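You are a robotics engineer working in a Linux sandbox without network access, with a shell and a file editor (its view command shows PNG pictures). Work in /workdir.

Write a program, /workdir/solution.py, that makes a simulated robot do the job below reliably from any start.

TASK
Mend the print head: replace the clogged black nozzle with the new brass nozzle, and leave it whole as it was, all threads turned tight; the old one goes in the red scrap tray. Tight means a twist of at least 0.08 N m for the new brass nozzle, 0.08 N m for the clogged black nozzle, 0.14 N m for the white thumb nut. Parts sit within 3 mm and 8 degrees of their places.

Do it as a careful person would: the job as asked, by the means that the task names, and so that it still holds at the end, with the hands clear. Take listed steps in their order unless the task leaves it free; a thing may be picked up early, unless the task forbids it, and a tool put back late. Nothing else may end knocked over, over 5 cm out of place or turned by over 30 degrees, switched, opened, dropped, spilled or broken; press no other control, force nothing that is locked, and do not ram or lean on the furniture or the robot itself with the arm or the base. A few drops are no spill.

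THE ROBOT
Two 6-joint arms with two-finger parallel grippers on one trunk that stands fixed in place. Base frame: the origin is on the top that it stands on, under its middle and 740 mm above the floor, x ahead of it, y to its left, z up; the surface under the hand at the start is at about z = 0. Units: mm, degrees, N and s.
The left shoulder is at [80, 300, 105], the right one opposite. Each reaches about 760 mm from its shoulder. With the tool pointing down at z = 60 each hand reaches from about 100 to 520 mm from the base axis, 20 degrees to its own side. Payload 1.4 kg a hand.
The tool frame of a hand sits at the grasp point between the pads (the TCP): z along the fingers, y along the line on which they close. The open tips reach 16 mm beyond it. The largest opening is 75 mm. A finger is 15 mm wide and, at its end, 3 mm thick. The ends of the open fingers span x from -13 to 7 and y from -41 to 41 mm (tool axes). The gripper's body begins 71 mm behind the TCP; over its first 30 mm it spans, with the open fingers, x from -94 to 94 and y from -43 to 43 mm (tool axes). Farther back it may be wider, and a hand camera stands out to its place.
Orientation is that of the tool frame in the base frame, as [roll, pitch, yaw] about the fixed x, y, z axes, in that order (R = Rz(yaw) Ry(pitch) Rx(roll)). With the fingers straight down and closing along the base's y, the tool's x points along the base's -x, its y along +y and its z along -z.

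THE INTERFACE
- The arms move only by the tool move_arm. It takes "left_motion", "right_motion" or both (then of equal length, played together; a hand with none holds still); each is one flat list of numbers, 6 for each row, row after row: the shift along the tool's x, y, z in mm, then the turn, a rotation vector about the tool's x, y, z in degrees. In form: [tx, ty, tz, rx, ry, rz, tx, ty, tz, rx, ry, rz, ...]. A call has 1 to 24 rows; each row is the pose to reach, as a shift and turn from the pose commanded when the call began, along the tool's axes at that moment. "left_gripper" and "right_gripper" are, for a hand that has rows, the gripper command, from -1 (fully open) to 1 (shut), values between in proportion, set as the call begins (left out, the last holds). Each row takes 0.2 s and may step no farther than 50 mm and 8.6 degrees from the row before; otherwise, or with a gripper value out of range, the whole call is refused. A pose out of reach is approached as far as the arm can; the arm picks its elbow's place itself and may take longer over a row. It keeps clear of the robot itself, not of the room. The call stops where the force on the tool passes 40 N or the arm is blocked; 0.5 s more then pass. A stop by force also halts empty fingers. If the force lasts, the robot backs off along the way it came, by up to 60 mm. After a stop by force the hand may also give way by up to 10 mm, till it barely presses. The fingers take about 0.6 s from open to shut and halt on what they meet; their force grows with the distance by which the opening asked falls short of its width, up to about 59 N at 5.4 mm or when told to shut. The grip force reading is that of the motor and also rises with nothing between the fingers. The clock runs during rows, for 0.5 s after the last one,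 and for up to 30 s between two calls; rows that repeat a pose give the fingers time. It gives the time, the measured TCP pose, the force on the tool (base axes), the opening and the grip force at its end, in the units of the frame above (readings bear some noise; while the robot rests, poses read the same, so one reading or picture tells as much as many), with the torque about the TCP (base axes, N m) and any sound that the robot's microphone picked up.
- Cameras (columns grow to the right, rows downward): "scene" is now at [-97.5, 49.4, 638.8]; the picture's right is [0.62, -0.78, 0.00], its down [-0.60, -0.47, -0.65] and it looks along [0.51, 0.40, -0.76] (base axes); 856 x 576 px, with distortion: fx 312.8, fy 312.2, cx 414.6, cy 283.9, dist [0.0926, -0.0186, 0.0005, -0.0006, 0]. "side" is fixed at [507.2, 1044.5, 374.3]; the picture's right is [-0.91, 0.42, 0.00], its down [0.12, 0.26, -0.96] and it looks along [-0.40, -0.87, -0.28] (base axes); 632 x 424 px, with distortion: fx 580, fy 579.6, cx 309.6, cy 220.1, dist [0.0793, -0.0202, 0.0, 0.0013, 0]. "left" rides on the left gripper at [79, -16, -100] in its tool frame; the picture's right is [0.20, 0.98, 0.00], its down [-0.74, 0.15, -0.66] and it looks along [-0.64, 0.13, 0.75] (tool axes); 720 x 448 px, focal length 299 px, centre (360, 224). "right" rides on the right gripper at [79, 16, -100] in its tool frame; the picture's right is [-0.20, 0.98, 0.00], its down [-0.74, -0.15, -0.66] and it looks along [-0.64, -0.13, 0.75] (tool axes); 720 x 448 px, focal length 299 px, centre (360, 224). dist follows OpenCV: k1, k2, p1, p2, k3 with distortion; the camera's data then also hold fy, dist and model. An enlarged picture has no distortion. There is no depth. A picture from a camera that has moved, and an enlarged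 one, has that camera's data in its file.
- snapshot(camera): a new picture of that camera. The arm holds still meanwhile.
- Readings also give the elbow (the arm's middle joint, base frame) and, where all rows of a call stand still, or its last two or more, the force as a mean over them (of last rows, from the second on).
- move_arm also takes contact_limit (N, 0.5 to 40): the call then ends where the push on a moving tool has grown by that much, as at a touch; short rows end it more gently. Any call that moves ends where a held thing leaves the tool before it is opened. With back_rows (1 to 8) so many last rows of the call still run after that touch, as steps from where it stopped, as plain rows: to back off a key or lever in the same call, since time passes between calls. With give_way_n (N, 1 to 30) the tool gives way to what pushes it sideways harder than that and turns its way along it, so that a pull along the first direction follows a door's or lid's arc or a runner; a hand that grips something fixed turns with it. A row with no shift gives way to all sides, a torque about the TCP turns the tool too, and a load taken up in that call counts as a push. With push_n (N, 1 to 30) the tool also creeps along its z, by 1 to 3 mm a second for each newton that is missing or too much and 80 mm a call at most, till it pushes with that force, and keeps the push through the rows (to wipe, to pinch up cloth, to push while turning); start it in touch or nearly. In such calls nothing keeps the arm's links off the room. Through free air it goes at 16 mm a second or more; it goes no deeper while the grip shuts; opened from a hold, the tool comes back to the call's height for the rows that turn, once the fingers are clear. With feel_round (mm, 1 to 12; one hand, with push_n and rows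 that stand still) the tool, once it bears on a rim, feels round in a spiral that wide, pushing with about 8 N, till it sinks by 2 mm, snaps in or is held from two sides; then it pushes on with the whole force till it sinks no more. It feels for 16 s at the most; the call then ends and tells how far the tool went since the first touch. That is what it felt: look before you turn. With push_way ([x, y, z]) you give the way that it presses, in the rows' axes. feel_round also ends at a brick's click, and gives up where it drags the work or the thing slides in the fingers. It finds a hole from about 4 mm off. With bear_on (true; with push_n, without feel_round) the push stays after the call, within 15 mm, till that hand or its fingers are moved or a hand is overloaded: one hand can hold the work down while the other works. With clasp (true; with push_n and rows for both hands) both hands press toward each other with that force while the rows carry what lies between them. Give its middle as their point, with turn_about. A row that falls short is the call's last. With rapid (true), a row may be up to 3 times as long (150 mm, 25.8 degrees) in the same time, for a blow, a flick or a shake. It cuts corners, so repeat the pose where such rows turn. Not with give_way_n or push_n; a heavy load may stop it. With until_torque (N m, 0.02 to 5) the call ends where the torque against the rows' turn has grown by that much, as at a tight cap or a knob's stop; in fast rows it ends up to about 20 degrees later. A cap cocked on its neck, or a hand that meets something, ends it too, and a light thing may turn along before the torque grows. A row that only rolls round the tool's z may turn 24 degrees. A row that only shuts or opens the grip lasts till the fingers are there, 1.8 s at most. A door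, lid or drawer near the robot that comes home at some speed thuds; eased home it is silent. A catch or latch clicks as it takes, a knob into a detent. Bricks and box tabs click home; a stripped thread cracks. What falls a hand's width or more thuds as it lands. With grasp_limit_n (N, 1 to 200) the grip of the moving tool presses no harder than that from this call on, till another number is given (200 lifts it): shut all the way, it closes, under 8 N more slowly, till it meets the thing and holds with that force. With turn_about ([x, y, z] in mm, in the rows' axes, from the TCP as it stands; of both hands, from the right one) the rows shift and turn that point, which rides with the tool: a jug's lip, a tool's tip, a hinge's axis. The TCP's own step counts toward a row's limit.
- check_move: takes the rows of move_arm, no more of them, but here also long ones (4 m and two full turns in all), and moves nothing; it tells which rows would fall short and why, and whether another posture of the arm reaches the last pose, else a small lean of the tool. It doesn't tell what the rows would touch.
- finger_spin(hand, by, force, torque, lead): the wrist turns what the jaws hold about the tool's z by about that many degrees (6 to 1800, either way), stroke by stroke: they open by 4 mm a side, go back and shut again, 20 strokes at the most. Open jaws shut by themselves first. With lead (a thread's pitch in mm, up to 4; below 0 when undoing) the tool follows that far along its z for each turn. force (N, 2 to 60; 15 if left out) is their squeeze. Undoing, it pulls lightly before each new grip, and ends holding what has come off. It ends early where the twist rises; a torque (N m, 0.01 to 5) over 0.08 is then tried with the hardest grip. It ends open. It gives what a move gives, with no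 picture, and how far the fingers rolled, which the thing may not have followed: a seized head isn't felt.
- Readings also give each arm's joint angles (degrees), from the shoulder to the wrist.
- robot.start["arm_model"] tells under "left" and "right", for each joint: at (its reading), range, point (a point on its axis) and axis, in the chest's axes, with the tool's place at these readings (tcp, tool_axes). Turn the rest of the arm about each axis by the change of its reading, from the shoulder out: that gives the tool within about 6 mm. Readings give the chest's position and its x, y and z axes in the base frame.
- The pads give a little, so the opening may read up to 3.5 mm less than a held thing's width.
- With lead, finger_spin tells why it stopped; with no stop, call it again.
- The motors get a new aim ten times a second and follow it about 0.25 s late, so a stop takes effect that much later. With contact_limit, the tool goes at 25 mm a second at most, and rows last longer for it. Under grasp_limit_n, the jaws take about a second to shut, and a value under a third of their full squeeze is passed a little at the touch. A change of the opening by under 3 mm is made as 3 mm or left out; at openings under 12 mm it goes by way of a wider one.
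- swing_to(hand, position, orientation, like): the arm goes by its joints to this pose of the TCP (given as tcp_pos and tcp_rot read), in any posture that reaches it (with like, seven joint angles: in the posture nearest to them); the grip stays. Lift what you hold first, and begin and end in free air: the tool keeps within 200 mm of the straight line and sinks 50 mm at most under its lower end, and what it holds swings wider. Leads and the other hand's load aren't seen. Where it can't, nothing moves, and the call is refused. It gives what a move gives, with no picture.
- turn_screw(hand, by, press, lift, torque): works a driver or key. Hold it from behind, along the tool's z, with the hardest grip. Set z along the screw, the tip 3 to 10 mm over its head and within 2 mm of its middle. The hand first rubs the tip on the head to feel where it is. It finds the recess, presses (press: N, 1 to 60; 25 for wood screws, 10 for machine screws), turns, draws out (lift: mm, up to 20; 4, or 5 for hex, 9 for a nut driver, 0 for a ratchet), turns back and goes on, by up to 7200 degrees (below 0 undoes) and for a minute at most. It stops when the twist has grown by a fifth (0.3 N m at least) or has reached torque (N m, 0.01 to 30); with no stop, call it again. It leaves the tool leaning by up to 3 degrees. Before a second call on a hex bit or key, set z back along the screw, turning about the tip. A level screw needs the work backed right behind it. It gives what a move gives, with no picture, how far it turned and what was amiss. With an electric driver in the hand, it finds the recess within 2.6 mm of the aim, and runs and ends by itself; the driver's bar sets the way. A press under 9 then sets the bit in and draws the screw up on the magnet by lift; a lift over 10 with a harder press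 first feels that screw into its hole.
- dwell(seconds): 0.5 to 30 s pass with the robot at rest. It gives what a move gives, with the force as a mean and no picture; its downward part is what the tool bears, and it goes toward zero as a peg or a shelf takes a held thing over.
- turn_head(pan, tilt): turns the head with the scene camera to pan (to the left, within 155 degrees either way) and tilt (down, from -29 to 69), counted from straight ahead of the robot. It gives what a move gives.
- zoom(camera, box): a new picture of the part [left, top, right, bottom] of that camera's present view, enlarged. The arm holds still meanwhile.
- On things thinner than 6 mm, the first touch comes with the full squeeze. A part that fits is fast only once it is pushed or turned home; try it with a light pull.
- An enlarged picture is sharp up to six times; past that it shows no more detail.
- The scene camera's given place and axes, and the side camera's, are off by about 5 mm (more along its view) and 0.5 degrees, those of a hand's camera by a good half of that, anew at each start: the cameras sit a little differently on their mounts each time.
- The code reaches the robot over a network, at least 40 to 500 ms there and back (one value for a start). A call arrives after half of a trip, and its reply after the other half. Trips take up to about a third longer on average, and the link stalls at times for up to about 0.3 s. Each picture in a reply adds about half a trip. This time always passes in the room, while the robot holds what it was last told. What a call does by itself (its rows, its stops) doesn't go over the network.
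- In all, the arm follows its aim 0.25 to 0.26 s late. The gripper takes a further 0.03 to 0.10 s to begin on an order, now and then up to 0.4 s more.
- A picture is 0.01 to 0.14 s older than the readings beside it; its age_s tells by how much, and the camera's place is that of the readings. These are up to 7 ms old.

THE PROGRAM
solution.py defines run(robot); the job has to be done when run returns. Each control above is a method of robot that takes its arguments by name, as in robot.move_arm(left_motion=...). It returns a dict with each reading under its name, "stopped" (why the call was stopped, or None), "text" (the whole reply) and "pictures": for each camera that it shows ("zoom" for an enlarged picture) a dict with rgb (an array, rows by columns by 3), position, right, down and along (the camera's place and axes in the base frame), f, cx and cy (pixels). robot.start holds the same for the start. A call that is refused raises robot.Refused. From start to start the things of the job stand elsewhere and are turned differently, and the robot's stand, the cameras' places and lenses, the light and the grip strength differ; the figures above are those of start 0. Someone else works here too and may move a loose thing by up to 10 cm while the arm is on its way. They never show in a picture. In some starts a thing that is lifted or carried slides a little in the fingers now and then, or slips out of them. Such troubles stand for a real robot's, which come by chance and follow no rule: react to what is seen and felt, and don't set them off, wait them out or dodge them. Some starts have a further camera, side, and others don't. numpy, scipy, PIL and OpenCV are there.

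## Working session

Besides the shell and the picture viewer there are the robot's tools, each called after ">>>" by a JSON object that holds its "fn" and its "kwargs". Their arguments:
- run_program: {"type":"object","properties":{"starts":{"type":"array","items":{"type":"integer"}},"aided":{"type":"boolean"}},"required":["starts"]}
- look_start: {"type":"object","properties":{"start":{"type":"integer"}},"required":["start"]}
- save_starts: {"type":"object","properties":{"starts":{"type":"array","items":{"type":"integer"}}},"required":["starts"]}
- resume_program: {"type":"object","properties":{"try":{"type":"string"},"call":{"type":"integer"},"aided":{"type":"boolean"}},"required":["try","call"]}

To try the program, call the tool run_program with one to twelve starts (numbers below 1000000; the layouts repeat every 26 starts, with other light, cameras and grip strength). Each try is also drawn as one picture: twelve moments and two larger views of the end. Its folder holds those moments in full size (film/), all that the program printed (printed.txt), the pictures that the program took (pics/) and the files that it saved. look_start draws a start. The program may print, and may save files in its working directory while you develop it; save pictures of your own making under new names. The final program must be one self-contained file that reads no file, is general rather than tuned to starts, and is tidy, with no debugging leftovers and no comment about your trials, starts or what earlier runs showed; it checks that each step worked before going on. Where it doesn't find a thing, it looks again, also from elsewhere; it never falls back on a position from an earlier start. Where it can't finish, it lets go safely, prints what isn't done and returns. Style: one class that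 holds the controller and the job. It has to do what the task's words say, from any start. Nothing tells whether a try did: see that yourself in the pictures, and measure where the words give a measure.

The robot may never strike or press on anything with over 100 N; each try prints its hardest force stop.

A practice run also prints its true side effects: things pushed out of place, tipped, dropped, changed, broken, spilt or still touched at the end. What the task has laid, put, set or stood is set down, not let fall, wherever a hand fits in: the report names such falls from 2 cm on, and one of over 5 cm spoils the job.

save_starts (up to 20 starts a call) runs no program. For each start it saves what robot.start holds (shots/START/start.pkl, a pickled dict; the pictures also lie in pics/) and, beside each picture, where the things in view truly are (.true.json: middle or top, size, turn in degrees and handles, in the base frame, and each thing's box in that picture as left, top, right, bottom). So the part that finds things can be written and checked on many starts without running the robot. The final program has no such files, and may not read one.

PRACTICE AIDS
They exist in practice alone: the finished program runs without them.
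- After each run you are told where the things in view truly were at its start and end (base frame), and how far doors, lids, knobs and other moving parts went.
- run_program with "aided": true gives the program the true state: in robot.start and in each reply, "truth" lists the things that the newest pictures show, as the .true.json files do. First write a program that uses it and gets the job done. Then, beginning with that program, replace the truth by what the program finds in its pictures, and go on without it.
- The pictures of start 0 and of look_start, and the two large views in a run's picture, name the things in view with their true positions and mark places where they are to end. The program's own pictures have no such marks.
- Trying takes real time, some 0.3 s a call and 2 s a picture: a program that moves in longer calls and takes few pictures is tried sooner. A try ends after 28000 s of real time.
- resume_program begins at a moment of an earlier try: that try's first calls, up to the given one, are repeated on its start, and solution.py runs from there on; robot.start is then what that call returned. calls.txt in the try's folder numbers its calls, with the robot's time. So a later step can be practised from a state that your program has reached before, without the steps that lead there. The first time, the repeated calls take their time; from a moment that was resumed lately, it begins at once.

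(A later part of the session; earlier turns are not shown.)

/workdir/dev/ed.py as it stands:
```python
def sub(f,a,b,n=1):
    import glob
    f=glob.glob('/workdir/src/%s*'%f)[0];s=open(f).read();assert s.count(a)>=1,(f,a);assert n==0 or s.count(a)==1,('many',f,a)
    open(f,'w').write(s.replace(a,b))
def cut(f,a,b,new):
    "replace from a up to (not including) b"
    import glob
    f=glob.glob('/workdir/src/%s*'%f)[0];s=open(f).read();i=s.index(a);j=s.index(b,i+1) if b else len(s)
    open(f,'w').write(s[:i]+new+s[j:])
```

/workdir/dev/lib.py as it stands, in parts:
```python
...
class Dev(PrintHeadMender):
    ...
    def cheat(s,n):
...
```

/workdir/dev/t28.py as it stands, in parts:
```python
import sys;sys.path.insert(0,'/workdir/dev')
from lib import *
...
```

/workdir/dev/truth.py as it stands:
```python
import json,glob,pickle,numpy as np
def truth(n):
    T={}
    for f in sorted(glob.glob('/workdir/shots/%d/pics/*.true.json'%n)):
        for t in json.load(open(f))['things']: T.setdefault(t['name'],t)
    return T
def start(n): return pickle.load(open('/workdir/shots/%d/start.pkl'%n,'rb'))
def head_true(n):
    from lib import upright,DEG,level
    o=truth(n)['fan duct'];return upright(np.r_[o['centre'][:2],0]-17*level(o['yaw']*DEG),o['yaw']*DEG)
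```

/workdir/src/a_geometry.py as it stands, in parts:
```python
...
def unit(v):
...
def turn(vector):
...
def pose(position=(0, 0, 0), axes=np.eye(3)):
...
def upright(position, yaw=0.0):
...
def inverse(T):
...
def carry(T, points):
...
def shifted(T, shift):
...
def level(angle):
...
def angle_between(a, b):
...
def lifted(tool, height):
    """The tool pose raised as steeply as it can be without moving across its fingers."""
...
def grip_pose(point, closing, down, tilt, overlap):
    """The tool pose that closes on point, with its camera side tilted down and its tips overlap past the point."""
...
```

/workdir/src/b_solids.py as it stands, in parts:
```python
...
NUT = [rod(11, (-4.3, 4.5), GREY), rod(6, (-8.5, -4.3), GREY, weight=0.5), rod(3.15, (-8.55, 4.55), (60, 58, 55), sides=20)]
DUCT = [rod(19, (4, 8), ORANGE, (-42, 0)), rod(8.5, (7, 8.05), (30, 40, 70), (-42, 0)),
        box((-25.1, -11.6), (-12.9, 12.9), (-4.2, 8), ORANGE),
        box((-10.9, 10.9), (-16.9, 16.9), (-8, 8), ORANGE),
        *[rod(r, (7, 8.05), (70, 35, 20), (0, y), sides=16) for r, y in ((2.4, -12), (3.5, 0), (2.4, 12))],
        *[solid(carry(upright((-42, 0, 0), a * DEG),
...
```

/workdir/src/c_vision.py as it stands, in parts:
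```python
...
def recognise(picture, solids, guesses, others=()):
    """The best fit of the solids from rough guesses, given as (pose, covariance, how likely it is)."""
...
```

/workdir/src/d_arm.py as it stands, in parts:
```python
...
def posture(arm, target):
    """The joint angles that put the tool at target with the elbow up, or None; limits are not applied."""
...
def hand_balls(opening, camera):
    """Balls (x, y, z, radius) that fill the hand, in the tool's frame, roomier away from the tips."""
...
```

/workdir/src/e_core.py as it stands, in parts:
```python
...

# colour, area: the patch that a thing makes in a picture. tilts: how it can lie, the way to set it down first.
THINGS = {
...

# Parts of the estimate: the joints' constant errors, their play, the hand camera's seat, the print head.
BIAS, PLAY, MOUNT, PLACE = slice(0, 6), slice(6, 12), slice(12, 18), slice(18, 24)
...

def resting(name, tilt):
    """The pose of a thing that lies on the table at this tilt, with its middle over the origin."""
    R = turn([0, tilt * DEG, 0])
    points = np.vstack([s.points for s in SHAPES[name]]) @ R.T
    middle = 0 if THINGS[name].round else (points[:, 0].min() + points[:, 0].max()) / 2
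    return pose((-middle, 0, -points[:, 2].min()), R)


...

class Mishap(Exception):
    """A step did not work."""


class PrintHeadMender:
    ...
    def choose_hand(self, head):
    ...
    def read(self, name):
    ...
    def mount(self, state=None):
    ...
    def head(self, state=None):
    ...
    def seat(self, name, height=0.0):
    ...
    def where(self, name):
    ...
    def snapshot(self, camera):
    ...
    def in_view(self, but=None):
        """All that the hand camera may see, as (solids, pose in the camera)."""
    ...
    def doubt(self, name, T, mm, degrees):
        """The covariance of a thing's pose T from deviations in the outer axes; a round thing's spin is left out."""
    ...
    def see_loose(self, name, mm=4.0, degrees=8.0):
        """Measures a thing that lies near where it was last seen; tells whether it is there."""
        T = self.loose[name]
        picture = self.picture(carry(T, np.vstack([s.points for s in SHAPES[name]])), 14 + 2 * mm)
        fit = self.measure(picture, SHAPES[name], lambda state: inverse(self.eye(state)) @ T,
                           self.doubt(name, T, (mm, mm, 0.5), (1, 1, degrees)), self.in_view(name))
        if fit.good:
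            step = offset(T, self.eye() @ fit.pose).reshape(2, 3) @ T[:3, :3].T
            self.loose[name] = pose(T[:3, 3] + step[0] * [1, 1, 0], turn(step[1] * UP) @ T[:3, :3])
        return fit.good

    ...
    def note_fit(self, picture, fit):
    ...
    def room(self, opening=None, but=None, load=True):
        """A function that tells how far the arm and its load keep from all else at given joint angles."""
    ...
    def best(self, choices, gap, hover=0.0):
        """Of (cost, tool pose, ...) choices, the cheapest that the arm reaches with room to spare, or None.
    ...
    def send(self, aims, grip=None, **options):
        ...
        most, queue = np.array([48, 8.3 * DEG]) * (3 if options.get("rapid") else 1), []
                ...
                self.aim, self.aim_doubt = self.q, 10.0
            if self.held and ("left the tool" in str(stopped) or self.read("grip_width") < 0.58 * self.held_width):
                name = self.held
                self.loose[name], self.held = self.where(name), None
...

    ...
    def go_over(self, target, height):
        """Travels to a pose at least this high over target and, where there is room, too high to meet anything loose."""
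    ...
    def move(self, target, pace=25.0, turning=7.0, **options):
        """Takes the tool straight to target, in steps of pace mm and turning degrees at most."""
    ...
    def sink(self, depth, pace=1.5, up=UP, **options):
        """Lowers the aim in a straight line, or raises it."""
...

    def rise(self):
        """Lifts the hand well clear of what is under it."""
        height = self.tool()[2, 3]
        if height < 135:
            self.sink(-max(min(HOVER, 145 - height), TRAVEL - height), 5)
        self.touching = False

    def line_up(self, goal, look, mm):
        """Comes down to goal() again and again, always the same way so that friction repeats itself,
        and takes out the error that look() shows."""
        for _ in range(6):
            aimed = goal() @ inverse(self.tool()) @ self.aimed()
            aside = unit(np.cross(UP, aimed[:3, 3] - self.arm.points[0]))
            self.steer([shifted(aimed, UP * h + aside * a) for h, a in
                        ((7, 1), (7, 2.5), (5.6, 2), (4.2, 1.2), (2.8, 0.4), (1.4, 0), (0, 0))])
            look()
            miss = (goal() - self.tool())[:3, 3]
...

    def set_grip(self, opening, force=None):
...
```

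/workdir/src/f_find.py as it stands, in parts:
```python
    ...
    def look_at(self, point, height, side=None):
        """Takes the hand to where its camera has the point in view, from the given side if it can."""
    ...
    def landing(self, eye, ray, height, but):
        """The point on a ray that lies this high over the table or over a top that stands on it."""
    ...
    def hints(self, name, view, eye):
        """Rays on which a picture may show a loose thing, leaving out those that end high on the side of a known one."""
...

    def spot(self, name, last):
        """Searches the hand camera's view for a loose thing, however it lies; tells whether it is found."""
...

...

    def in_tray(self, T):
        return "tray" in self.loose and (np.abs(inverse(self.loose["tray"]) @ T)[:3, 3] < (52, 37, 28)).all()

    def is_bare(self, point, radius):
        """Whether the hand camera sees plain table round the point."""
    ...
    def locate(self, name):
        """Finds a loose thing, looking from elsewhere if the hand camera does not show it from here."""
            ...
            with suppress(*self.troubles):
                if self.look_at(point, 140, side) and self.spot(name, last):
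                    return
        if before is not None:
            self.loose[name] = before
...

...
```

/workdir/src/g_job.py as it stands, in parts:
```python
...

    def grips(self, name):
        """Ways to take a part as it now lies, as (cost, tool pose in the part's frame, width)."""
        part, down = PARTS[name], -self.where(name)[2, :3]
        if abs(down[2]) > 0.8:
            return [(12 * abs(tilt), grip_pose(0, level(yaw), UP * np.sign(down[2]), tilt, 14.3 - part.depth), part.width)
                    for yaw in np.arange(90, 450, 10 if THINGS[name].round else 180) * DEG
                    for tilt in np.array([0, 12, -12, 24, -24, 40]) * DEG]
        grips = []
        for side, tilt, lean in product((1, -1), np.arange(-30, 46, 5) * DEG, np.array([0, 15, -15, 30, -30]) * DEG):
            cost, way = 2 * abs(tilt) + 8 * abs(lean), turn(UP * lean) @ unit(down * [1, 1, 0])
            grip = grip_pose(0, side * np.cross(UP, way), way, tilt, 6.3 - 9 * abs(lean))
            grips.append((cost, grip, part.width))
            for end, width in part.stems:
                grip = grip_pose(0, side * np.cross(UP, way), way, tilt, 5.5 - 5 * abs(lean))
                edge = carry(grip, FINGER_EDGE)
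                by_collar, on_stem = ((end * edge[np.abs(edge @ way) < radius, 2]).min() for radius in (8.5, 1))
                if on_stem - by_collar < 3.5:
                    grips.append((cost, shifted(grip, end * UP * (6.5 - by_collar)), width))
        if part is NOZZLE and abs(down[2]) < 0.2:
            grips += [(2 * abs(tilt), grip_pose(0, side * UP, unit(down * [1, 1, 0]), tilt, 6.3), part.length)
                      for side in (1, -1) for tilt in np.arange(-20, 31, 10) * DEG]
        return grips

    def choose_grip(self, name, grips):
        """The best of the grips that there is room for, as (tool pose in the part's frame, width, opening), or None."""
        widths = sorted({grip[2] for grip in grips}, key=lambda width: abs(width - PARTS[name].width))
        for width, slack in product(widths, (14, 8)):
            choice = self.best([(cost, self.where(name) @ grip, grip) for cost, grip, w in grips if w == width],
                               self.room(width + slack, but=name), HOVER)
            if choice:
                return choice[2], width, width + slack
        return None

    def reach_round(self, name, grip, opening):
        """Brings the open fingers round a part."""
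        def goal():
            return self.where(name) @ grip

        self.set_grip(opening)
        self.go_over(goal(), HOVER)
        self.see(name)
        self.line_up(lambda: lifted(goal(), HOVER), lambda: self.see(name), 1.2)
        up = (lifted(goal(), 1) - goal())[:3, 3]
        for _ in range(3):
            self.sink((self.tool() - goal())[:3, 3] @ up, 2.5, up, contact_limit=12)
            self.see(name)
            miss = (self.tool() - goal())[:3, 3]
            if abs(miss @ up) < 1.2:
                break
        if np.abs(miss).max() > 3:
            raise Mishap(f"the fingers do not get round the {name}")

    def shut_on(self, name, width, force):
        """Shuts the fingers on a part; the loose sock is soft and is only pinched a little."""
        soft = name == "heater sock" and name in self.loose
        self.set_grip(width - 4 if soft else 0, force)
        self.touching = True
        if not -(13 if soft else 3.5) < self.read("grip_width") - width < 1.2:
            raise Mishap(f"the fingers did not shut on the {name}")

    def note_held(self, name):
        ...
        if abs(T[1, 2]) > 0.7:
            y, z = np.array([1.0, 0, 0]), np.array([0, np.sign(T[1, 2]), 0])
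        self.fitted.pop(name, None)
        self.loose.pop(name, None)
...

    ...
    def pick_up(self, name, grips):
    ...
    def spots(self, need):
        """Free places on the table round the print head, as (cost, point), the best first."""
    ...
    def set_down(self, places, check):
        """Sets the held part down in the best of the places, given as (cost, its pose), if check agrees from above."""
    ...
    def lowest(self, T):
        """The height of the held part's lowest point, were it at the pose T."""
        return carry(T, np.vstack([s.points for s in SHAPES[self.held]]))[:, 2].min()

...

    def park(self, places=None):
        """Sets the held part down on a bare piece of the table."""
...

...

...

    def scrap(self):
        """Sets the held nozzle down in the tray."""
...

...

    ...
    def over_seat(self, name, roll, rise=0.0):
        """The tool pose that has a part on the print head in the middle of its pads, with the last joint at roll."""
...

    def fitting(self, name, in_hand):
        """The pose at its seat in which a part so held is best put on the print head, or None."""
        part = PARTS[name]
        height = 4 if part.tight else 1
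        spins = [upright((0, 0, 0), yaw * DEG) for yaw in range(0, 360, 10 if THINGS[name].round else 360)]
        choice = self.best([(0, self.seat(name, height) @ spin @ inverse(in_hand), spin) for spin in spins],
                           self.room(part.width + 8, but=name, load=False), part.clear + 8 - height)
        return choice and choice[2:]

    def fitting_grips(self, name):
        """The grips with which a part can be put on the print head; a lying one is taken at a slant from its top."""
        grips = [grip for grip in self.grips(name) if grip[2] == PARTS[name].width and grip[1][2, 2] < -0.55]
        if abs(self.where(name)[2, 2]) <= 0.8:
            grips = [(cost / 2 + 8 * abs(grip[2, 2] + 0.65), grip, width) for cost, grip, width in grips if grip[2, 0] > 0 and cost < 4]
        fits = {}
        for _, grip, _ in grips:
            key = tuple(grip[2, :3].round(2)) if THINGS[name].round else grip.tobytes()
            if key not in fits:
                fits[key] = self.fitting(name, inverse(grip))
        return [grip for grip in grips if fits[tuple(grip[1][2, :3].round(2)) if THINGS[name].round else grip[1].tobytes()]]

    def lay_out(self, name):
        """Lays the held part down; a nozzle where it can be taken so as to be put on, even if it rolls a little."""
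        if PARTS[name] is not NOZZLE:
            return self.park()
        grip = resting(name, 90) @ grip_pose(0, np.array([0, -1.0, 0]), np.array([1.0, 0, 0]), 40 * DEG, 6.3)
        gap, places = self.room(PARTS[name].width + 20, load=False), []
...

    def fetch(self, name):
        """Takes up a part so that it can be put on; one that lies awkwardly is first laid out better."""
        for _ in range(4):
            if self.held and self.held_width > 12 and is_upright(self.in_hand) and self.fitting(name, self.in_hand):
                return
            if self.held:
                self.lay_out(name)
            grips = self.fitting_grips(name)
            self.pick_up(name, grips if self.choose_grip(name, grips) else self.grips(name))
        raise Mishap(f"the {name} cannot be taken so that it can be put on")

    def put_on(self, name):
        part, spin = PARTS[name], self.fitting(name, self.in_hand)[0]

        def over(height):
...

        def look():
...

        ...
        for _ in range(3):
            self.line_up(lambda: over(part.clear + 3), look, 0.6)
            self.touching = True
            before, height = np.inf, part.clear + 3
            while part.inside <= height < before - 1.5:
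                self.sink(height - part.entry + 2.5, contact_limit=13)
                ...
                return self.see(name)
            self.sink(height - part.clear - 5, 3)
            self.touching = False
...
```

```bash
cd /workdir && cp -r src src_old3 && cat > /tmp/e1.py <<'E'
import sys;sys.path.insert(0,'/workdir/dev')
from ed import *
# shapes: holes go through
sub('b_','rod(8.5, (7, 8.05), (30, 40, 70), (-42, 0))','rod(8.5, (3.95, 8.05), (30, 40, 70), (-42, 0))')
sub('b_','*[rod(r, (7, 8.05), (70, 35, 20), (0, y), sides=16)','*[rod(r, (-8.05, 8.05), (70, 35, 20), (0, y), sides=16)')
cut('e_','# colour, area','# Parts of the estimate','''# colour, area: the patch that a thing makes in a picture. mass: its centre of gravity.
# lies: the ways in which it can rest, as (tilt, roll), the way to set it down first.
DISC_LIES, NOZZLE_LIES = ((0, 0), (90, 0), (180, 0)), ((90, 0), (0, 0), (60, 0), (123, 0))
THINGS = {
    "thumb nut": Bag(shape=NUT, round=True, colour=WHITE, area=450, mass=(0, 0, -0.7), lies=DISC_LIES),
    "fan duct": Bag(shape=DUCT, round=False, colour=ORANGE, area=1400, mass=(-13, 0, 1.7),
                    lies=((-13.5, 0), (180, 0), (2.9, 90), (2.9, -90), (90, 0))),
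    "heater sock": Bag(shape=SOCK, round=True, colour=BLUE, area=800, mass=(0, 0, -4), lies=DISC_LIES),
    "old nozzle": Bag(shape=OLD_NOZZLE, round=True, colour=SOOT, area=300, mass=(0, 0, 0.3), lies=NOZZLE_LIES),
    "new nozzle": Bag(shape=NEW_NOZZLE, round=True, colour=BRASS, area=300, mass=(0, 0, 0.3), lies=NOZZLE_LIES),
    "tray": Bag(shape=TRAY, round=False, colour=RED, area=8500, lies=((0, 0),)),
    "stand": Bag(shape=STAND, round=False, colour=GREEN, area=2400, lies=((0, 0),)),
    "leaflet": Bag(shape=LEAFLET)}
SHAPES = {name: thing.shape for name, thing in THINGS.items()}
CORNERS = {name: np.vstack([s.points for s in shape]) for name, shape in SHAPES.items()}

# seat: where a part belongs on the head. width, depth: how it is gripped. length: its size along its axis.
# stems: thinner ends that can be gripped. slant: how far from its axis the hand may point to put it on.
# clear, mouth, inside, entry: heights over the seat at which it is just free, meets its close fit,
# is safely entered, and is as deep as it drops. tight: the twist that its thread needs.
NOZZLE = Bag(seat=pose(85 * UP), width=18, depth=13, length=33, stems=((1, 7.8), (-1, 6)), slant=59,
             clear=11, mouth=11, inside=7.5, entry=3.5, tight=0.08)
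PARTS = {
    "thumb nut": Bag(seat=pose(STUD + 106.5 * UP), width=22, depth=9.5, length=13, stems=(), slant=42,
                     clear=9, mouth=9, inside=8, entry=5.5, tight=0.14),
    "fan duct": Bag(seat=pose(STUD + 90 * UP), width=34, depth=9, length=16, stems=(), slant=42,
                    clear=25, mouth=25, inside=3, entry=0, tight=None),
    "heater sock": Bag(seat=pose(85 * UP), width=28, depth=8, length=27, stems=(), slant=42,
                       clear=36, mouth=24, inside=8, entry=2, tight=None),
    "old nozzle": NOZZLE, "new nozzle": NOZZLE}
PITCH, ROLL, HOVER, TRAVEL, SQUEEZE = 1.0, 105 * DEG, 25.0, 62.0, 30.0

''')
cut('e_','def resting(','class Mishap','''def lying(name, axes):
    """The pose of a thing that touches the table with these axes, and has its middle over the origin."""
    points = CORNERS[name] @ axes.T
    middle = np.zeros(3) if THINGS[name].round else (points.min(0) + points.max(0)) / 2
    return pose((-middle[0], -middle[1], -points[:, 2].min()), axes)


def resting(name, tilt, roll=0):
    return lying(name, turn([0, tilt * DEG, 0]) @ turn([roll * DEG, 0, 0]))


def topple(name, ups):
    """For a part let go with each of these of its directions up: the direction that ends up, and how far it sinks."""
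    points = CORNERS[name] - THINGS[name].mass
    before = (ups @ points.T).min(1)
    for _ in range(70):
        lowest = points[(ups @ points.T).argmin(1)]
        ups = unit(ups + 0.025 * unit(lowest - ups * (lowest * ups).sum(1, keepdims=True)))
    return ups, np.maximum((ups @ points.T).min(1) - before, 0)


''')
sub('e_','carry(T, np.vstack([s.points for s in SHAPES[name]])), 14','carry(T, CORNERS[name]), 14')
# slips
sub('e_','''            if self.held and ("left the tool" in str(stopped) or self.read("grip_width") < 0.58 * self.held_width):
''','''            slack = "left the tool" in str(stopped) and self.read("grasp_force") < 2.5
            if self.held and (slack or self.read("grip_width") < 0.58 * self.held_width):
''')
cut('e_','    def rise(self):','    def line_up','''    def rise(self):
        """Lifts the hand well clear of what is under it."""
        start = self.tool()
        up, top = (lifted(start, 1) - start)[:3, 3], max(min(start[2, 3] + HOVER, 145), TRAVEL)
        for _ in range(2):
            if self.tool()[2, 3] < top - 10:
                self.sink((self.tool()[2, 3] - top) / up[2], 5, up)
        self.touching = False

    def arrive(self, goal, mm):
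        """Makes up the small distance by which the tool misses goal()."""
        for _ in range(3):
            if np.abs(goal() - self.tool())[:3, 3].max() > mm:
                self.move(goal())

''')
# finding
cut('f_','    def spot(self','    def in_tray','''    def guesses(self, name, ray, wobble):
        """Poses in which a thing may lie on a ray of the hand camera, leaning by about wobble degrees."""
        eye, thing, guesses = self.eye(), THINGS[name], []
        size = np.sqrt(thing.area) / 6
        for lie in thing.lies:
            for yaw in range(0, 360, 7 if wobble else 360 if thing.round and lie[0] % 180 == 0 else 20):
                axes = turn(self.random.normal(size=3) * wobble * DEG) @ turn(UP * yaw * DEG) @ resting(name, *lie)[:3, :3]
                rest = lying(name, axes)
                height = max(carry(rest, CORNERS[name])[:, 2].max() / 2, 12)
                T = shifted(rest, self.landing(eye[:3, 3], ray, height, name) - height * UP)
                guesses.append((inverse(eye) @ T, self.doubt(name, T, (size, size, 2), (4 + wobble / 2, 4 + wobble / 2, 12)), 1))
        return guesses

    def spot(self, name, last, wobble=0):
        """Searches the hand camera's view for a loose thing, however it lies; tells whether it is found."""
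        eye = self.eye()
        rays = self.hints(name, self.snapshot(self.hand), eye)[:4]
        if last is not None and angle_between(last - eye[:3, 3], eye[:3, 2]) < 35 * DEG:
            rays.insert(1, unit(last * [1, 1, 0] + 12 * UP - eye[:3, 3]))
        for ray in rays:
            picture = self.picture(self.landing(eye[:3, 3], ray, 12, name), 22 + 0.8 * np.sqrt(THINGS[name].area))
            fit = recognise(picture, SHAPES[name], self.guesses(name, ray, wobble), self.in_view(name))
            self.note_fit(picture, fit)
            T = self.settled(name, eye @ fit.pose)
            if fit.score > (0.5 if self.in_tray(T) else 0.585):
                self.loose[name] = T
                return True
        return False

    def settled(self, name, T):
        """A pose seen by the hand camera, slid along the line of sight until the thing rests on something."""
        eye = self.eye()[:3, 3]
        for up in (resting(name, *lie)[2, :3] for lie in THINGS[name].lies):
            if angle_between(up, T[2, :3]) < 6 * DEG:
                T = T @ pose(axes=turn(np.cross(up, T[2, :3])))
        return pose(self.landing(eye, unit(T[:3, 3] - eye), lying(name, T[:3, :3])[2, 3], name), T[:3, :3])

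''')
sub('f_','''                if self.look_at(point, 140, side) and self.spot(name, last):
                    return
''','''                if self.look_at(point, 140, side) and (self.spot(name, last) or point is last and self.spot(name, last, 15)):
                    return
''')
# grips
cut('g_','    def grips(self','    def choose_grip','''    def grips(self, name):
        """Ways to take a part as it now lies, as (cost, tool pose in the part's frame, width)."""
        part, axes = PARTS[name], self.where(name)[:3, :3]
        down, height, grips = -axes[2], lying(name, axes)[2, 3], []
        if abs(down[2]) > 0.8:
            overlap = min(14.3 - part.depth, height - 2.5)
            return [(12 * abs(tilt), grip_pose(0, level(yaw), UP * np.sign(down[2]), tilt, overlap), part.width)
                    for yaw in np.arange(90, 450, 10 if THINGS[name].round else 180) * DEG
                    for tilt in np.array([0, 12, -12, 24, -24, 40, -39]) * DEG]
        if THINGS[name].round:
            grips = self.side_grips(part, unit(down * [1, 1, 0]))
        elif down[0] > 0.7:
            grips = [(0, grip_pose(0, level(yaw), level(0), tilt, 6.3), part.width)
                     for yaw, tilt in product((90 * DEG, -90 * DEG), (-30 * DEG, -38 * DEG))]
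        if name == "fan duct" or part is NOZZLE and abs(down[2]) < 0.2:
            grips += [(2 * abs(tilt), grip_pose(0, side * UP, unit(down * [1, 1, 0]), tilt, 15.4 - height), part.length)
                      for side in (1, -1) for tilt in np.arange(-20, 31, 10) * DEG]
        return grips

    @staticmethod
    def side_grips(part, down):
        """Grips on a round part that lies on its side: across its body, or across a stem."""
        grips = []
        for side, tilt, lean in product((1, -1), np.arange(-35, 46, 5) * DEG, np.array([0, 15, -15, 30, -30]) * DEG):
            cost, way = 2 * abs(tilt) + 8 * abs(lean), turn(UP * lean) @ down
            grips.append((cost, grip_pose(0, side * np.cross(UP, way), way, tilt, 6.3 - 9 * abs(lean)), part.width))
            for end, width in part.stems:
                grip = grip_pose(0, side * np.cross(UP, way), way, tilt, 5.5 - 5 * abs(lean))
                edge = carry(grip, FINGER_EDGE)
                by_collar, on_stem = ((end * edge[np.abs(edge @ way) < radius, 2]).min() for radius in (8.5, 1))
                if on_stem - by_collar < 3.5:
                    grips.append((cost, shifted(grip, end * UP * (6.5 - by_collar)), width))
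        return grips

''')
cut('g_','    def reach_round','    def shut_on','''    def reach_round(self, name, grip, opening):
        """Brings the open fingers round a part, as deep as planned or until they touch what it lies on."""
        def goal():
            return self.where(name) @ grip

        self.set_grip(opening)
        self.go_over(goal(), HOVER)
        self.see(name)
        self.line_up(lambda: lifted(goal(), HOVER), lambda: self.see(name), 1.2)
        up = (lifted(goal(), 1) - goal())[:3, 3]
        for _ in range(3):
            stopped = not self.sink((self.tool() - goal())[:3, 3] @ up, 2.5, up, contact_limit=12)
            self.see(name)
            short = (self.tool() - goal())[:3, 3] @ up
            if abs(short) < 1.2:
                break
        tips = carry(self.tool(), [(x, y * opening / 2, 14.3) for x in (-5.8, 5.2) for y in (-1, 1)])
        floor = carry(self.where(name), CORNERS[name])[:, 2].min()
        grounded = stopped and name in self.loose and tips[:, 2].min() < floor + 7.5
        if abs(short) < 3 or grounded:
            self.arrive(lambda: lifted(goal(), short), 2.5)
            if np.abs(self.tool() - lifted(goal(), short))[:3, 3].max() < 3.5:
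                return
        raise Mishap(f"the fingers do not get round the {name}")

''')
sub('g_','''            y, z = np.array([1.0, 0, 0]), np.array([0, np.sign(T[1, 2]), 0])
''','''            y, z = level(0) if THINGS[name].round else unit(T[:3, 1] * [1, 0, 1]), np.array([0, np.sign(T[1, 2]), 0])
''')
sub('g_','''        return carry(T, np.vstack([s.points for s in SHAPES[self.held]]))[:, 2].min()''','''        return carry(T, CORNERS[self.held])[:, 2].min()''')
cut('g_','    def park(self','    def scrap','''    def slants(self, name, in_hand, width):
        """Poses in which a part so held can be let go on the table, as (cost, pose), the best first:
        those from which it falls least and ends nearest to its first lie."""
        hand, lie = hand_balls(width + 12, self.mount()[:3, 3]), THINGS[name].lies[0]
        poses = [resting(name, *lie)] + [
            lying(name, turn([(180 + lean) * DEG, 0, 0]) @ turn([0, tilt * DEG, 0]) @ in_hand[:3, :3])
            for lean, tilt in product(range(-45, 46, 15), range(-45, 46, 5))]
        ups, falls = topple(name, np.array(poses)[:, 2, :3])
        costs = 20 * np.abs(np.arccos(ups[:, 2]) - abs(lie[0]) * DEG) + falls + 2 * (np.arange(len(poses)) > 0)
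        free = [tool[2, 2] < -0.6 and (carry(tool, hand[:, :3])[:, 2] - hand[:, 3]).min() > -1.5
                for T in poses for tool in [T @ inverse(in_hand)]]
        return [(costs[k], poses[k]) for k in np.argsort(costs) if free[k]]

    def park(self, places=None):
        """Sets the held part down on a bare piece of the table."""
        name, radius = self.held, 50 if self.held == "fan duct" else 30

        def check(place):
            point = carry(place, CORNERS[name]).mean(0) * [1, 1, 0]
            if not self.is_bare(point, radius):
                self.littered.append(point)
                raise Mishap(f"something lies where the {name} is to be set down")

        self.set_down(places or [(cost + fall, upright(spot, yaw * DEG) @ slant) for (cost, spot), (fall, slant), yaw in product(
            self.spots(radius + 15)[:25], self.slants(name, self.in_hand, self.held_width)[:4], range(0, 360, 20))], check)
        if topple(name, self.loose[name][2:3, :3])[1][0] > 0.5 or not self.see_loose(name, 6):
            self.locate(name)

''')
sub('g_','''        self.see(name)
        self.move(self.over_seat(name, first))
''','''        self.see(name)
        self.move(self.over_seat(name, first))
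        self.arrive(lambda: self.over_seat(name, first), 1.5)
''')
cut('g_','    def fitting(self','    def lay_out','''    def fitting(self, name, in_hand):
        """The spin at its seat with which a part so held is best put on the print head, or None."""
        part = PARTS[name]
        if in_hand[2, 2] > -np.cos(part.slant * DEG) or in_hand[0, 2] < -0.5:
            return None
        height = 4 if part.tight else 1
        spins = [upright((0, 0, 0), yaw * DEG) for yaw in range(0, 360, 10 if THINGS[name].round else 360)]
        choice = self.best([(0, self.seat(name, height) @ spin @ inverse(in_hand), spin) for spin in spins],
                           self.room(part.width + 8, but=name, load=False), part.clear + 8 - height)
        return choice and choice[2:]

    def fitting_grips(self, name):
        """The grips with which a part can be put on the print head; a lying nozzle is taken at a slant from its top."""
        grips = [grip for grip in self.grips(name) if grip[2] == PARTS[name].width]
        if abs(self.where(name)[2, 2]) <= 0.8:
            grips = [(cost / 2 + 8 * abs(grip[2, 2] + 0.65), grip, width) for cost, grip, width in grips if cost < 4]
        keys = [(grip[2, :3] if THINGS[name].round else grip).round(2).tobytes() for _, grip, _ in grips]
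        fits = {key: self.fitting(name, inverse(grip)) for key, (_, grip, _) in dict(zip(keys, grips)).items()}
        return [grip for key, grip in zip(keys, grips) if fits[key]]

    def righting_grips(self, name):
        """All the grips on a part; the further it can then be set upright, the less they cost."""
        return [(cost + (0 if PARTS[name] is NOZZLE else [*self.slants(name, inverse(grip), width), [99]][0][0]), grip, width)
                for cost, grip, width in self.grips(name)]

''')
cut('g_','    def fetch(self','    def put_on','''    def fetch(self, name):
        """Takes up a part so that it can be put on; one that lies awkwardly is first laid out better."""
        for _ in range(6):
            if self.held and self.held_width > 12 and self.fitting(name, self.in_hand):
                return
            if self.held:
                self.lay_out(name)
            grips = self.fitting_grips(name)
            self.pick_up(name, grips if self.choose_grip(name, grips) else self.righting_grips(name))
        raise Mishap(f"the {name} cannot be taken so that it can be put on")

''')
sub('g_','''            self.line_up(lambda: over(part.clear + 3), look, 0.6)
            self.touching = True
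            before, height = np.inf, part.clear + 3
''','''            self.line_up(lambda: over(part.mouth + 3), look, 0.6)
            self.touching = True
            before, height = np.inf, part.mouth + 3
''')
sub('g_','''        look()
        for _ in range(3):
            self.line_up''','''        look()
        self.arrive(lambda: over(part.clear + 12), 3)
        for _ in range(3):
            self.line_up''')
sub('g_','self.sink(height - part.clear - 5, 3)','self.sink(height - part.mouth - 5, 3)')
E
python3 /tmp/e1.py && python3 dev/feas.py 13 1 2
```

```text
13 [-105.  105.] w34/48 tilt0 lean0 w28/42 tilt0 lean0 [-105.  105.] | direct NONE | any w18/32 tilt-9 lean14 1s
1 [-105.  105.] w34/48 tilt0 lean0 w28/42 tilt0 lean0 [-105.  105.] | direct NONE | any w18/32 tilt0 lean0 1s
2 [-105.  105.] w34/48 tilt0 lean0 w28/42 tilt0 lean0 [-105.  105.] | direct NONE | any w18/32 tilt-5 lean0 1s
```

```bash
cd /workdir && python3 - <<'E'
import sys;sys.path.insert(0,'/workdir/dev')
from ed import *
sub('g_','''        self.arrive(lambda: over(part.clear + 12), 3)
''','')
E
cat > dev/t29.py <<'E'
"kinematic mock of righting a dropped part: t29 layouts.."
from lib import *
import truth as TR
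os.chdir('/tmp')
class M(PrintHeadMender):
    def read(s,n): return np.array(s.w) if n=='grip_width' else super().read(n)
    def put(s,T): s.q=posture(s.arm,T)
    def reach_round(s,name,grip,opening):
        T=s.where(name)@grip;s.put(T);s.out.append('pick(t%d l%d w%d)'%(-np.arcsin(T[2,0])/DEG,np.arcsin(T[2,1])/DEG,opening))
    def shut_on(s,name,w,f): s.w=w
    def rise(s): pass
    def see_held(s): pass
    def is_bare(s,*a): return True
    def go_over(s,T,h): s.put(T);s.out.append('put(t%d l%d)'%(-np.arcsin(T[2,0])/DEG,np.arcsin(T[2,1])/DEG))
    def move(s,*a): pass
    def touch_down(s,f): return 0
    def release(s): s.held=None
    def see_loose(s,*a): return True
    def locate(s,name):
        T=s.loose[name];u,f=topple(name,T[2:3,:3]);u=u[0];up=T[2,:3];ax=np.cross(up,u)
        R=T[:3,:3]@turn(unit(ax)*angle_between(up,u)).T
        for lie in THINGS[name].lies:
            v=resting(name,*lie)[2,:3]
            if angle_between(v,R[2])<6*DEG: R=R@turn(np.cross(v,R[2]))
        s.loose[name]=pose(T[:3,3]*[1,1,0]+UP*lying(name,R)[2,3],R);s.out.append('fall %.0f->%.0f'%(f[0],np.arccos(R[2,2])/DEG))
rng=np.random.default_rng(1)
for n in map(int,sys.argv[1:]):
  for name,lies in (('thumb nut',((90,0),(180,0))),('heater sock',((90,0),(180,0))),('fan duct',((-13.5,0),(-13.5,0),(2.9,90),(2.9,-90),(180,0),(90,0)))):
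    for lie in lies:
        class R: start=TR.start(n);Refused=KeyError
        d=Dev(R);d.choose_hand(TR.head_true(n));d.cheat(n)
        s=M(R);s.w=75;s.choose_hand(TR.head_true(n));s.loose=d.loose;s.loose.pop('new nozzle');s.out=[]
        s.fitted={k:0. for k in {'thumb nut':('new nozzle','heater sock','fan duct'),'fan duct':('new nozzle','heater sock'),'heater sock':('new nozzle',)}[name]}
        sp=s.spots(40);sp=sp[rng.integers(min(60,len(sp)))][1]
        s.loose[name]=upright(sp,rng.random()*7)@resting(name,*lie);t=time.time()
        try: s.fetch(name);r='OK'
        except Mishap as e: r='FAIL '+str(e)
        print(n,name,lie,r,*s.out,'%.0fs'%(time.time()-t),flush=True)
E
(python3 dev/t29.py 0 1 2 4 > /tmp/o1 2>&1 &) ; timeout 550 python3 dev/t29.py 7 19 20 24 > /tmp/o2 2>&1; cat /tmp/o1 /tmp/o2 | cut -c1-230
```

```text
0 thumb nut (90, 0) OK pick(t-9 l-14 w36) put(t45 l0) fall 2->0 pick(t0 l0 w36) 10s
0 thumb nut (180, 0) OK pick(t-23 l0 w36) put(t38 l-14) fall 1->90 pick(t-9 l0 w36) put(t45 l0) fall 2->0 pick(t0 l0 w36) 22s
0 heater sock (90, 0) OK pick(t39 l0 w42) put(t-45 l0) fall 1->0 pick(t0 l0 w42) 3s
0 heater sock (180, 0) OK pick(t-12 l0 w42) put(t45 l0) fall 4->90 pick(t-34 l0 w42) put(t44 l0) fall 2->0 pick(t0 l0 w42) 11s
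0 fan duct (-13.5, 0) OK pick(t-1 l0 w48) 0s
0 fan duct (-13.5, 0) OK pick(t-13 l0 w48) 0s
0 fan duct (2.9, 90) OK pick(t10 l0 w30) put(t17 l-44) fall 9->13 pick(t13 l0 w48) 24s
0 fan duct (2.9, -90) OK pick(t0 l0 w30) put(t13 l45) fall 9->13 pick(t13 l0 w48) 16s
0 fan duct (180, 0) OK pick(t40 l0 w48) put(t-45 l0) fall 39->13 pick(t-1 l0 w48) 5s
0 fan duct (90, 0) OK pick(t0 l0 w30) put(t0 l29) fall 13->6 pick(t-5 l0 w48) 18s
1 thumb nut (90, 0) OK pick(t-9 l0 w36) put(t45 l0) fall 2->0 pick(t0 l0 w36) 12s
1 thumb nut (180, 0) OK pick(t-24 l0 w36) put(t38 l15) fall 1->90 pick(t-9 l0 w36) put(t45 l0) fall 2->0 pick(t0 l0 w36) 29s
1 heater sock (90, 0) OK pick(t45 l0 w42) put(t-44 l0) pick(t0 l0 w42) 4s
1 heater sock (180, 0) OK pick(t-11 l0 w42) put(t45 l0) fall 4->90 pick(t-34 l0 w42) put(t45 l0) fall 2->0 pick(t0 l0 w42) 13s
1 fan duct (-13.5, 0) OK pick(t-13 l0 w48) 0s
1 fan duct (-13.5, 0) OK pick(t-13 l0 w48) 0s
1 fan duct (2.9, 90) OK pick(t10 l0 w30) put(t17 l-45) fall 9->13 pick(t1 l0 w48) 23s
1 fan duct (2.9, -90) OK pick(t0 l0 w30) put(t-10 l-45) fall 9->13 pick(t-13 l0 w48) 18s
1 fan duct (180, 0) OK pick(t0 l0 w48) put(t0 l0) pick(t-39 l0 w48) put(t39 l0) fall 1->90 pick(t-38 l0 w48) put(t45 l0) fall 3->14 pick(t-13 l0 w48) 34s
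1 fan duct (90, 0) OK pick(t-37 l0 w48) put(t45 l0) fall 3->14 pick(t-13 l0 w48) 3s
2 thumb nut (90, 0) OK pick(t-9 l0 w36) put(t45 l0) fall 2->0 pick(t0 l0 w36) 4s
2 thumb nut (180, 0) OK pick(t24 l0 w36) put(t-38 l15) fall 1->90 pick(t14 l0 w36) put(t-40 l0) fall 2->0 pick(t0 l0 w36) 10s
2 heater sock (90, 0) OK pick(t4 l0 w42) put(t-45 l0) fall 5->0 pick(t0 l0 w42) 2s
/workdir/dev/t29.py:25: RuntimeWarning: invalid value encountered in arccos
  s.loose[name]=pose(T[:3,3]*[1,1,0]+UP*lying(name,R)[2,3],R);s.out.append('fall %.0f->%.0f'%(f[0],np.arccos(R[2,2])/DEG))
2 heater sock (180, 0) OK pick(t-12 l0 w42) put(t45 l0) fall 4->89 pick(t-3 l14 w42) put(t45 l0) fall 5->nan pick(t0 l0 w42) 10s
2 fan duct (-13.5, 0) OK pick(t13 l0 w48) 0s
2 fan duct (-13.5, 0) OK pick(t-13 l0 w48) put(t-13 l0) pick(t13 l0 w48) 12s
2 fan duct (2.9, 90) OK pick(t0 l0 w30) put(t-10 l45) fall 9->13 pick(t-13 l0 w48) put(t-13 l0) pick(t13 l0 w48) 32s
2 fan duct (2.9, -90) OK pick(t0 l0 w30) put(t10 l45) fall 9->13 pick(t13 l0 w48) 19s
2 fan duct (180, 0) OK pick(t0 l0 w48) put(t0 l0) pick(t-39 l0 w48) put(t45 l0) fall 39->14 pick(t-1 l0 w48) put(t-1 l0) pick(t13 l0 w48) 19s
2 fan duct (90, 0) OK pick(t0 l0 w30) put(t0 l29) fall 13->6 pick(t-5 l0 w48) 11s
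4 thumb nut (90, 0) OK pick(t45 l0 w36) put(t-39 l0) pick(t-5 l0 w36) 21s
4 thumb nut (180, 0) OK pick(t24 l0 w36) put(t-38 l-15) fall 1->90 pick(t-9 l0 w36) put(t45 l0) fall 2->0 pick(t0 l0 w36) 9s
4 heater sock (90, 0) OK pick(t-4 l0 w42) put(t43 l-14) fall 5->0 pick(t0 l0 w42) 4s
4 heater sock (180, 0) OK pick(t-12 l0 w42) put(t45 l0) fall 4->89 pick(t-33 l0 w42) put(t45 l0) fall 2->0 pick(t0 l0 w42) 10s
4 fan duct (-13.5, 0) OK pick(t13 l0 w48) 0s
4 fan duct (-13.5, 0) OK pick(t13 l0 w48) 0s
4 fan duct (2.9, 90) OK pick(t0 l0 w30) put(t-3 l45) fall 10->13 pick(t13 l0 w48) 12s
4 fan duct (2.9, -90) OK pick(t10 l0 w30) put(t20 l45) fall 9->13 pick(t13 l0 w48) 10s
4 fan duct (180, 0) FAIL the fan duct cannot be taken so that it can be put on pick(t0 l0 w48) put(t0 l0) pick(t0 l0 w48) put(t0 l0) pick(t0 l0 w48) put(t0 l0) pick(t0 l0 w48) put(t0 l0) pick(t0 l0 w48) put(t0 l0) pick(t0 l0 w48) 
4 fan duct (90, 0) OK pick(t-37 l0 w48) put(t45 l0) fall 3->14 pick(t13 l0 w48) 7s
7 thumb nut (90, 0) OK pick(t-9 l0 w36) put(t45 l0) fall 2->0 pick(t0 l0 w36) 9s
7 thumb nut (180, 0) OK pick(t23 l0 w36) put(t-38 l-14) fall 1->90 pick(t-9 l0 w36) put(t45 l0) fall 2->0 pick(t0 l0 w36) 18s
7 heater sock (90, 0) OK pick(t45 l0 w42) put(t-44 l0) pick(t0 l0 w42) 4s
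7 heater sock (180, 0) OK pick(t-12 l0 w42) put(t45 l0) fall 4->90 pick(t-34 l0 w42) put(t45 l0) fall 2->0 pick(t0 l0 w42) 7s
7 fan duct (-13.5, 0) OK pick(t-1 l0 w48) put(t-1 l0) pick(t25 l0 w48) 4s
7 fan duct (-13.5, 0) OK pick(t-25 l0 w48) put(t-25 l0) pick(t25 l0 w48) 8s
7 fan duct (2.9, 90) OK pick(t10 l0 w30) put(t17 l-45) fall 9->13 pick(t25 l0 w48) 9s
7 fan duct (2.9, -90) OK pick(t0 l0 w30) put(t10 l45) fall 9->13 pick(t13 l0 w48) put(t13 l0) pick(t25 l0 w48) 26s
7 fan duct (180, 0) OK pick(t-39 l0 w48) put(t45 l0) fall 39->14 pick(t-13 l0 w48) put(t-13 l0) pick(t25 l0 w48) 8s
7 fan duct (90, 0) OK pick(t0 l0 w30) put(t0 l29) fall 13->6 pick(t6 l0 w48) 11s
19 thumb nut (90, 0) OK pick(t-24 l0 w36) put(t44 l0) fall 2->0 pick(t0 l0 w36) 29s
19 thumb nut (180, 0) OK pick(t-24 l0 w36) put(t38 l15) fall 1->90 pick(t5 l0 w36) put(t30 l0) fall 2->39 pick(t-5 l0 w36) put(t-25 l0) fall 2->0 pick(t0 l0 w36) 107s
19 heater sock (90, 0) OK pick(t19 l14 w42) put(t19 l0) pick(t4 l0 w42) put(t4 l15) pick(t-4 l15 w42) put(t43 l15) fall 5->0 pick(t0 l0 w42) 19s
19 heater sock (180, 0) OK pick(t-12 l0 w42) put(t45 l0) fall 4->89 pick(t-3 l-14 w42) put(t44 l0) fall 5->0 pick(t0 l0 w42) 7s
19 fan duct (-13.5, 0) OK pick(t-13 l0 w48) 0s
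19 fan duct (-13.5, 0) OK pick(t13 l0 w48) 0s
19 fan duct (2.9, 90) OK pick(t0 l0 w30) put(t-10 l45) fall 9->13 pick(t-13 l0 w48) 11s
19 fan duct (2.9, -90) OK pick(t0 l0 w30) put(t-10 l-45) fall 9->13 pick(t-13 l0 w48) 9s
19 fan duct (180, 0) OK pick(t0 l0 w48) put(t0 l0) pick(t-39 l0 w48) put(t40 l0) fall 1->90 pick(t-38 l0 w48) put(t45 l0) fall 3->14 pick(t13 l0 w48) 25s
19 fan duct (90, 0) OK pick(t-37 l0 w48) put(t45 l0) fall 3->14 pick(t13 l0 w48) 9s
20 thumb nut (90, 0) OK pick(t0 l0 w36) put(t45 l0) pick(t0 l0 w36) put(t-40 l0) pick(t-5 l0 w36) 30s
/workdir/dev/t29.py:25: RuntimeWarning: invalid value encountered in arccos
  s.loose[name]=pose(T[:3,3]*[1,1,0]+UP*lying(name,R)[2,3],R);s.out.append('fall %.0f->%.0f'%(f[0],np.arccos(R[2,2])/DEG))
20 thumb nut (180, 0) OK pick(t24 l0 w36) put(t-38 l-15) fall 1->90 pick(t34 l0 w36) put(t-35 l0) fall 2->nan pick(t0 l0 w36) 33s
20 heater sock (90, 0) OK pick(t-34 l0 w42) put(t45 l0) fall 2->0 pick(t0 l0 w42) 6s
20 heater sock (180, 0) OK pick(t-12 l0 w42) put(t45 l0) fall 4->89 pick(t-33 l0 w42) put(t45 l0) fall 2->0 pick(t0 l0 w42) 10s
20 fan duct (-13.5, 0) OK pick(t-13 l0 w48) put(t-13 l0) pick(t13 l0 w48) 7s
20 fan duct (-13.5, 0) OK pick(t-13 l0 w48) put(t-13 l0) pick(t13 l0 w48) 8s
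20 fan duct (2.9, 90) OK pick(t0 l0 w30) put(t-10 l45) fall 9->13 pick(t-13 l0 w48) put(t-13 l0) pick(t13 l0 w48) 33s
20 fan duct (2.9, -90) OK pick(t0 l0 w30) put(t10 l45) fall 9->13 pick(t13 l0 w48) 28s
20 fan duct (180, 0) OK pick(t0 l0 w48) put(t0 l0) pick(t-39 l0 w48) put(t40 l0) fall 1->90 pick(t-30 l0 w48) put(t45 l0) fall 7->13 pick(t13 l0 w48) 10s
20 fan duct (90, 0) OK pick(t-37 l0 w48) put(t45 l0) fall 3->14 pick(t13 l0 w48) 2s
24 thumb nut (90, 0) OK pick(t45 l0 w36) put(t-39 l0) pick(t-4 l0 w36) 6s
24 thumb nut (180, 0) OK pick(t-24 l0 w36) put(t38 l15) fall 1->90 pick(t10 l0 w36) put(t35 l0) fall 2->39 pick(t25 l0 w36) put(t45 l0) fall 2->nan pick(t0 l0 w36) 17s
24 heater sock (90, 0) OK pick(t-19 l0 w42) put(t45 l0) fall 4->0 pick(t0 l0 w42) 5s
24 heater sock (180, 0) OK pick(t-11 l0 w42) put(t45 l0) fall 4->90 pick(t-4 l29 w42) put(t43 l15) fall 5->0 pick(t0 l0 w42) 9s
24 fan duct (-13.5, 0) OK pick(t13 l0 w48) 0s
24 fan duct (-13.5, 0) OK pick(t13 l0 w48) 0s
24 fan duct (2.9, 90) OK pick(t0 l0 w30) put(t10 l-45) fall 9->13 pick(t13 l0 w48) 4s
24 fan duct (2.9, -90) OK pick(t0 l0 w30) put(t10 l45) fall 9->13 pick(t13 l0 w48) 5s
24 fan duct (180, 0) OK pick(t-38 l0 w48) put(t40 l0) fall 1->90 pick(t-29 l0 w48) put(t-29 l0) pick(t-30 l0 w48) put(t45 l0) fall 7->13 pick(t13 l0 w48) 9s
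24 fan duct (90, 0) FAIL there is no room to grip the fan duct 0s
```

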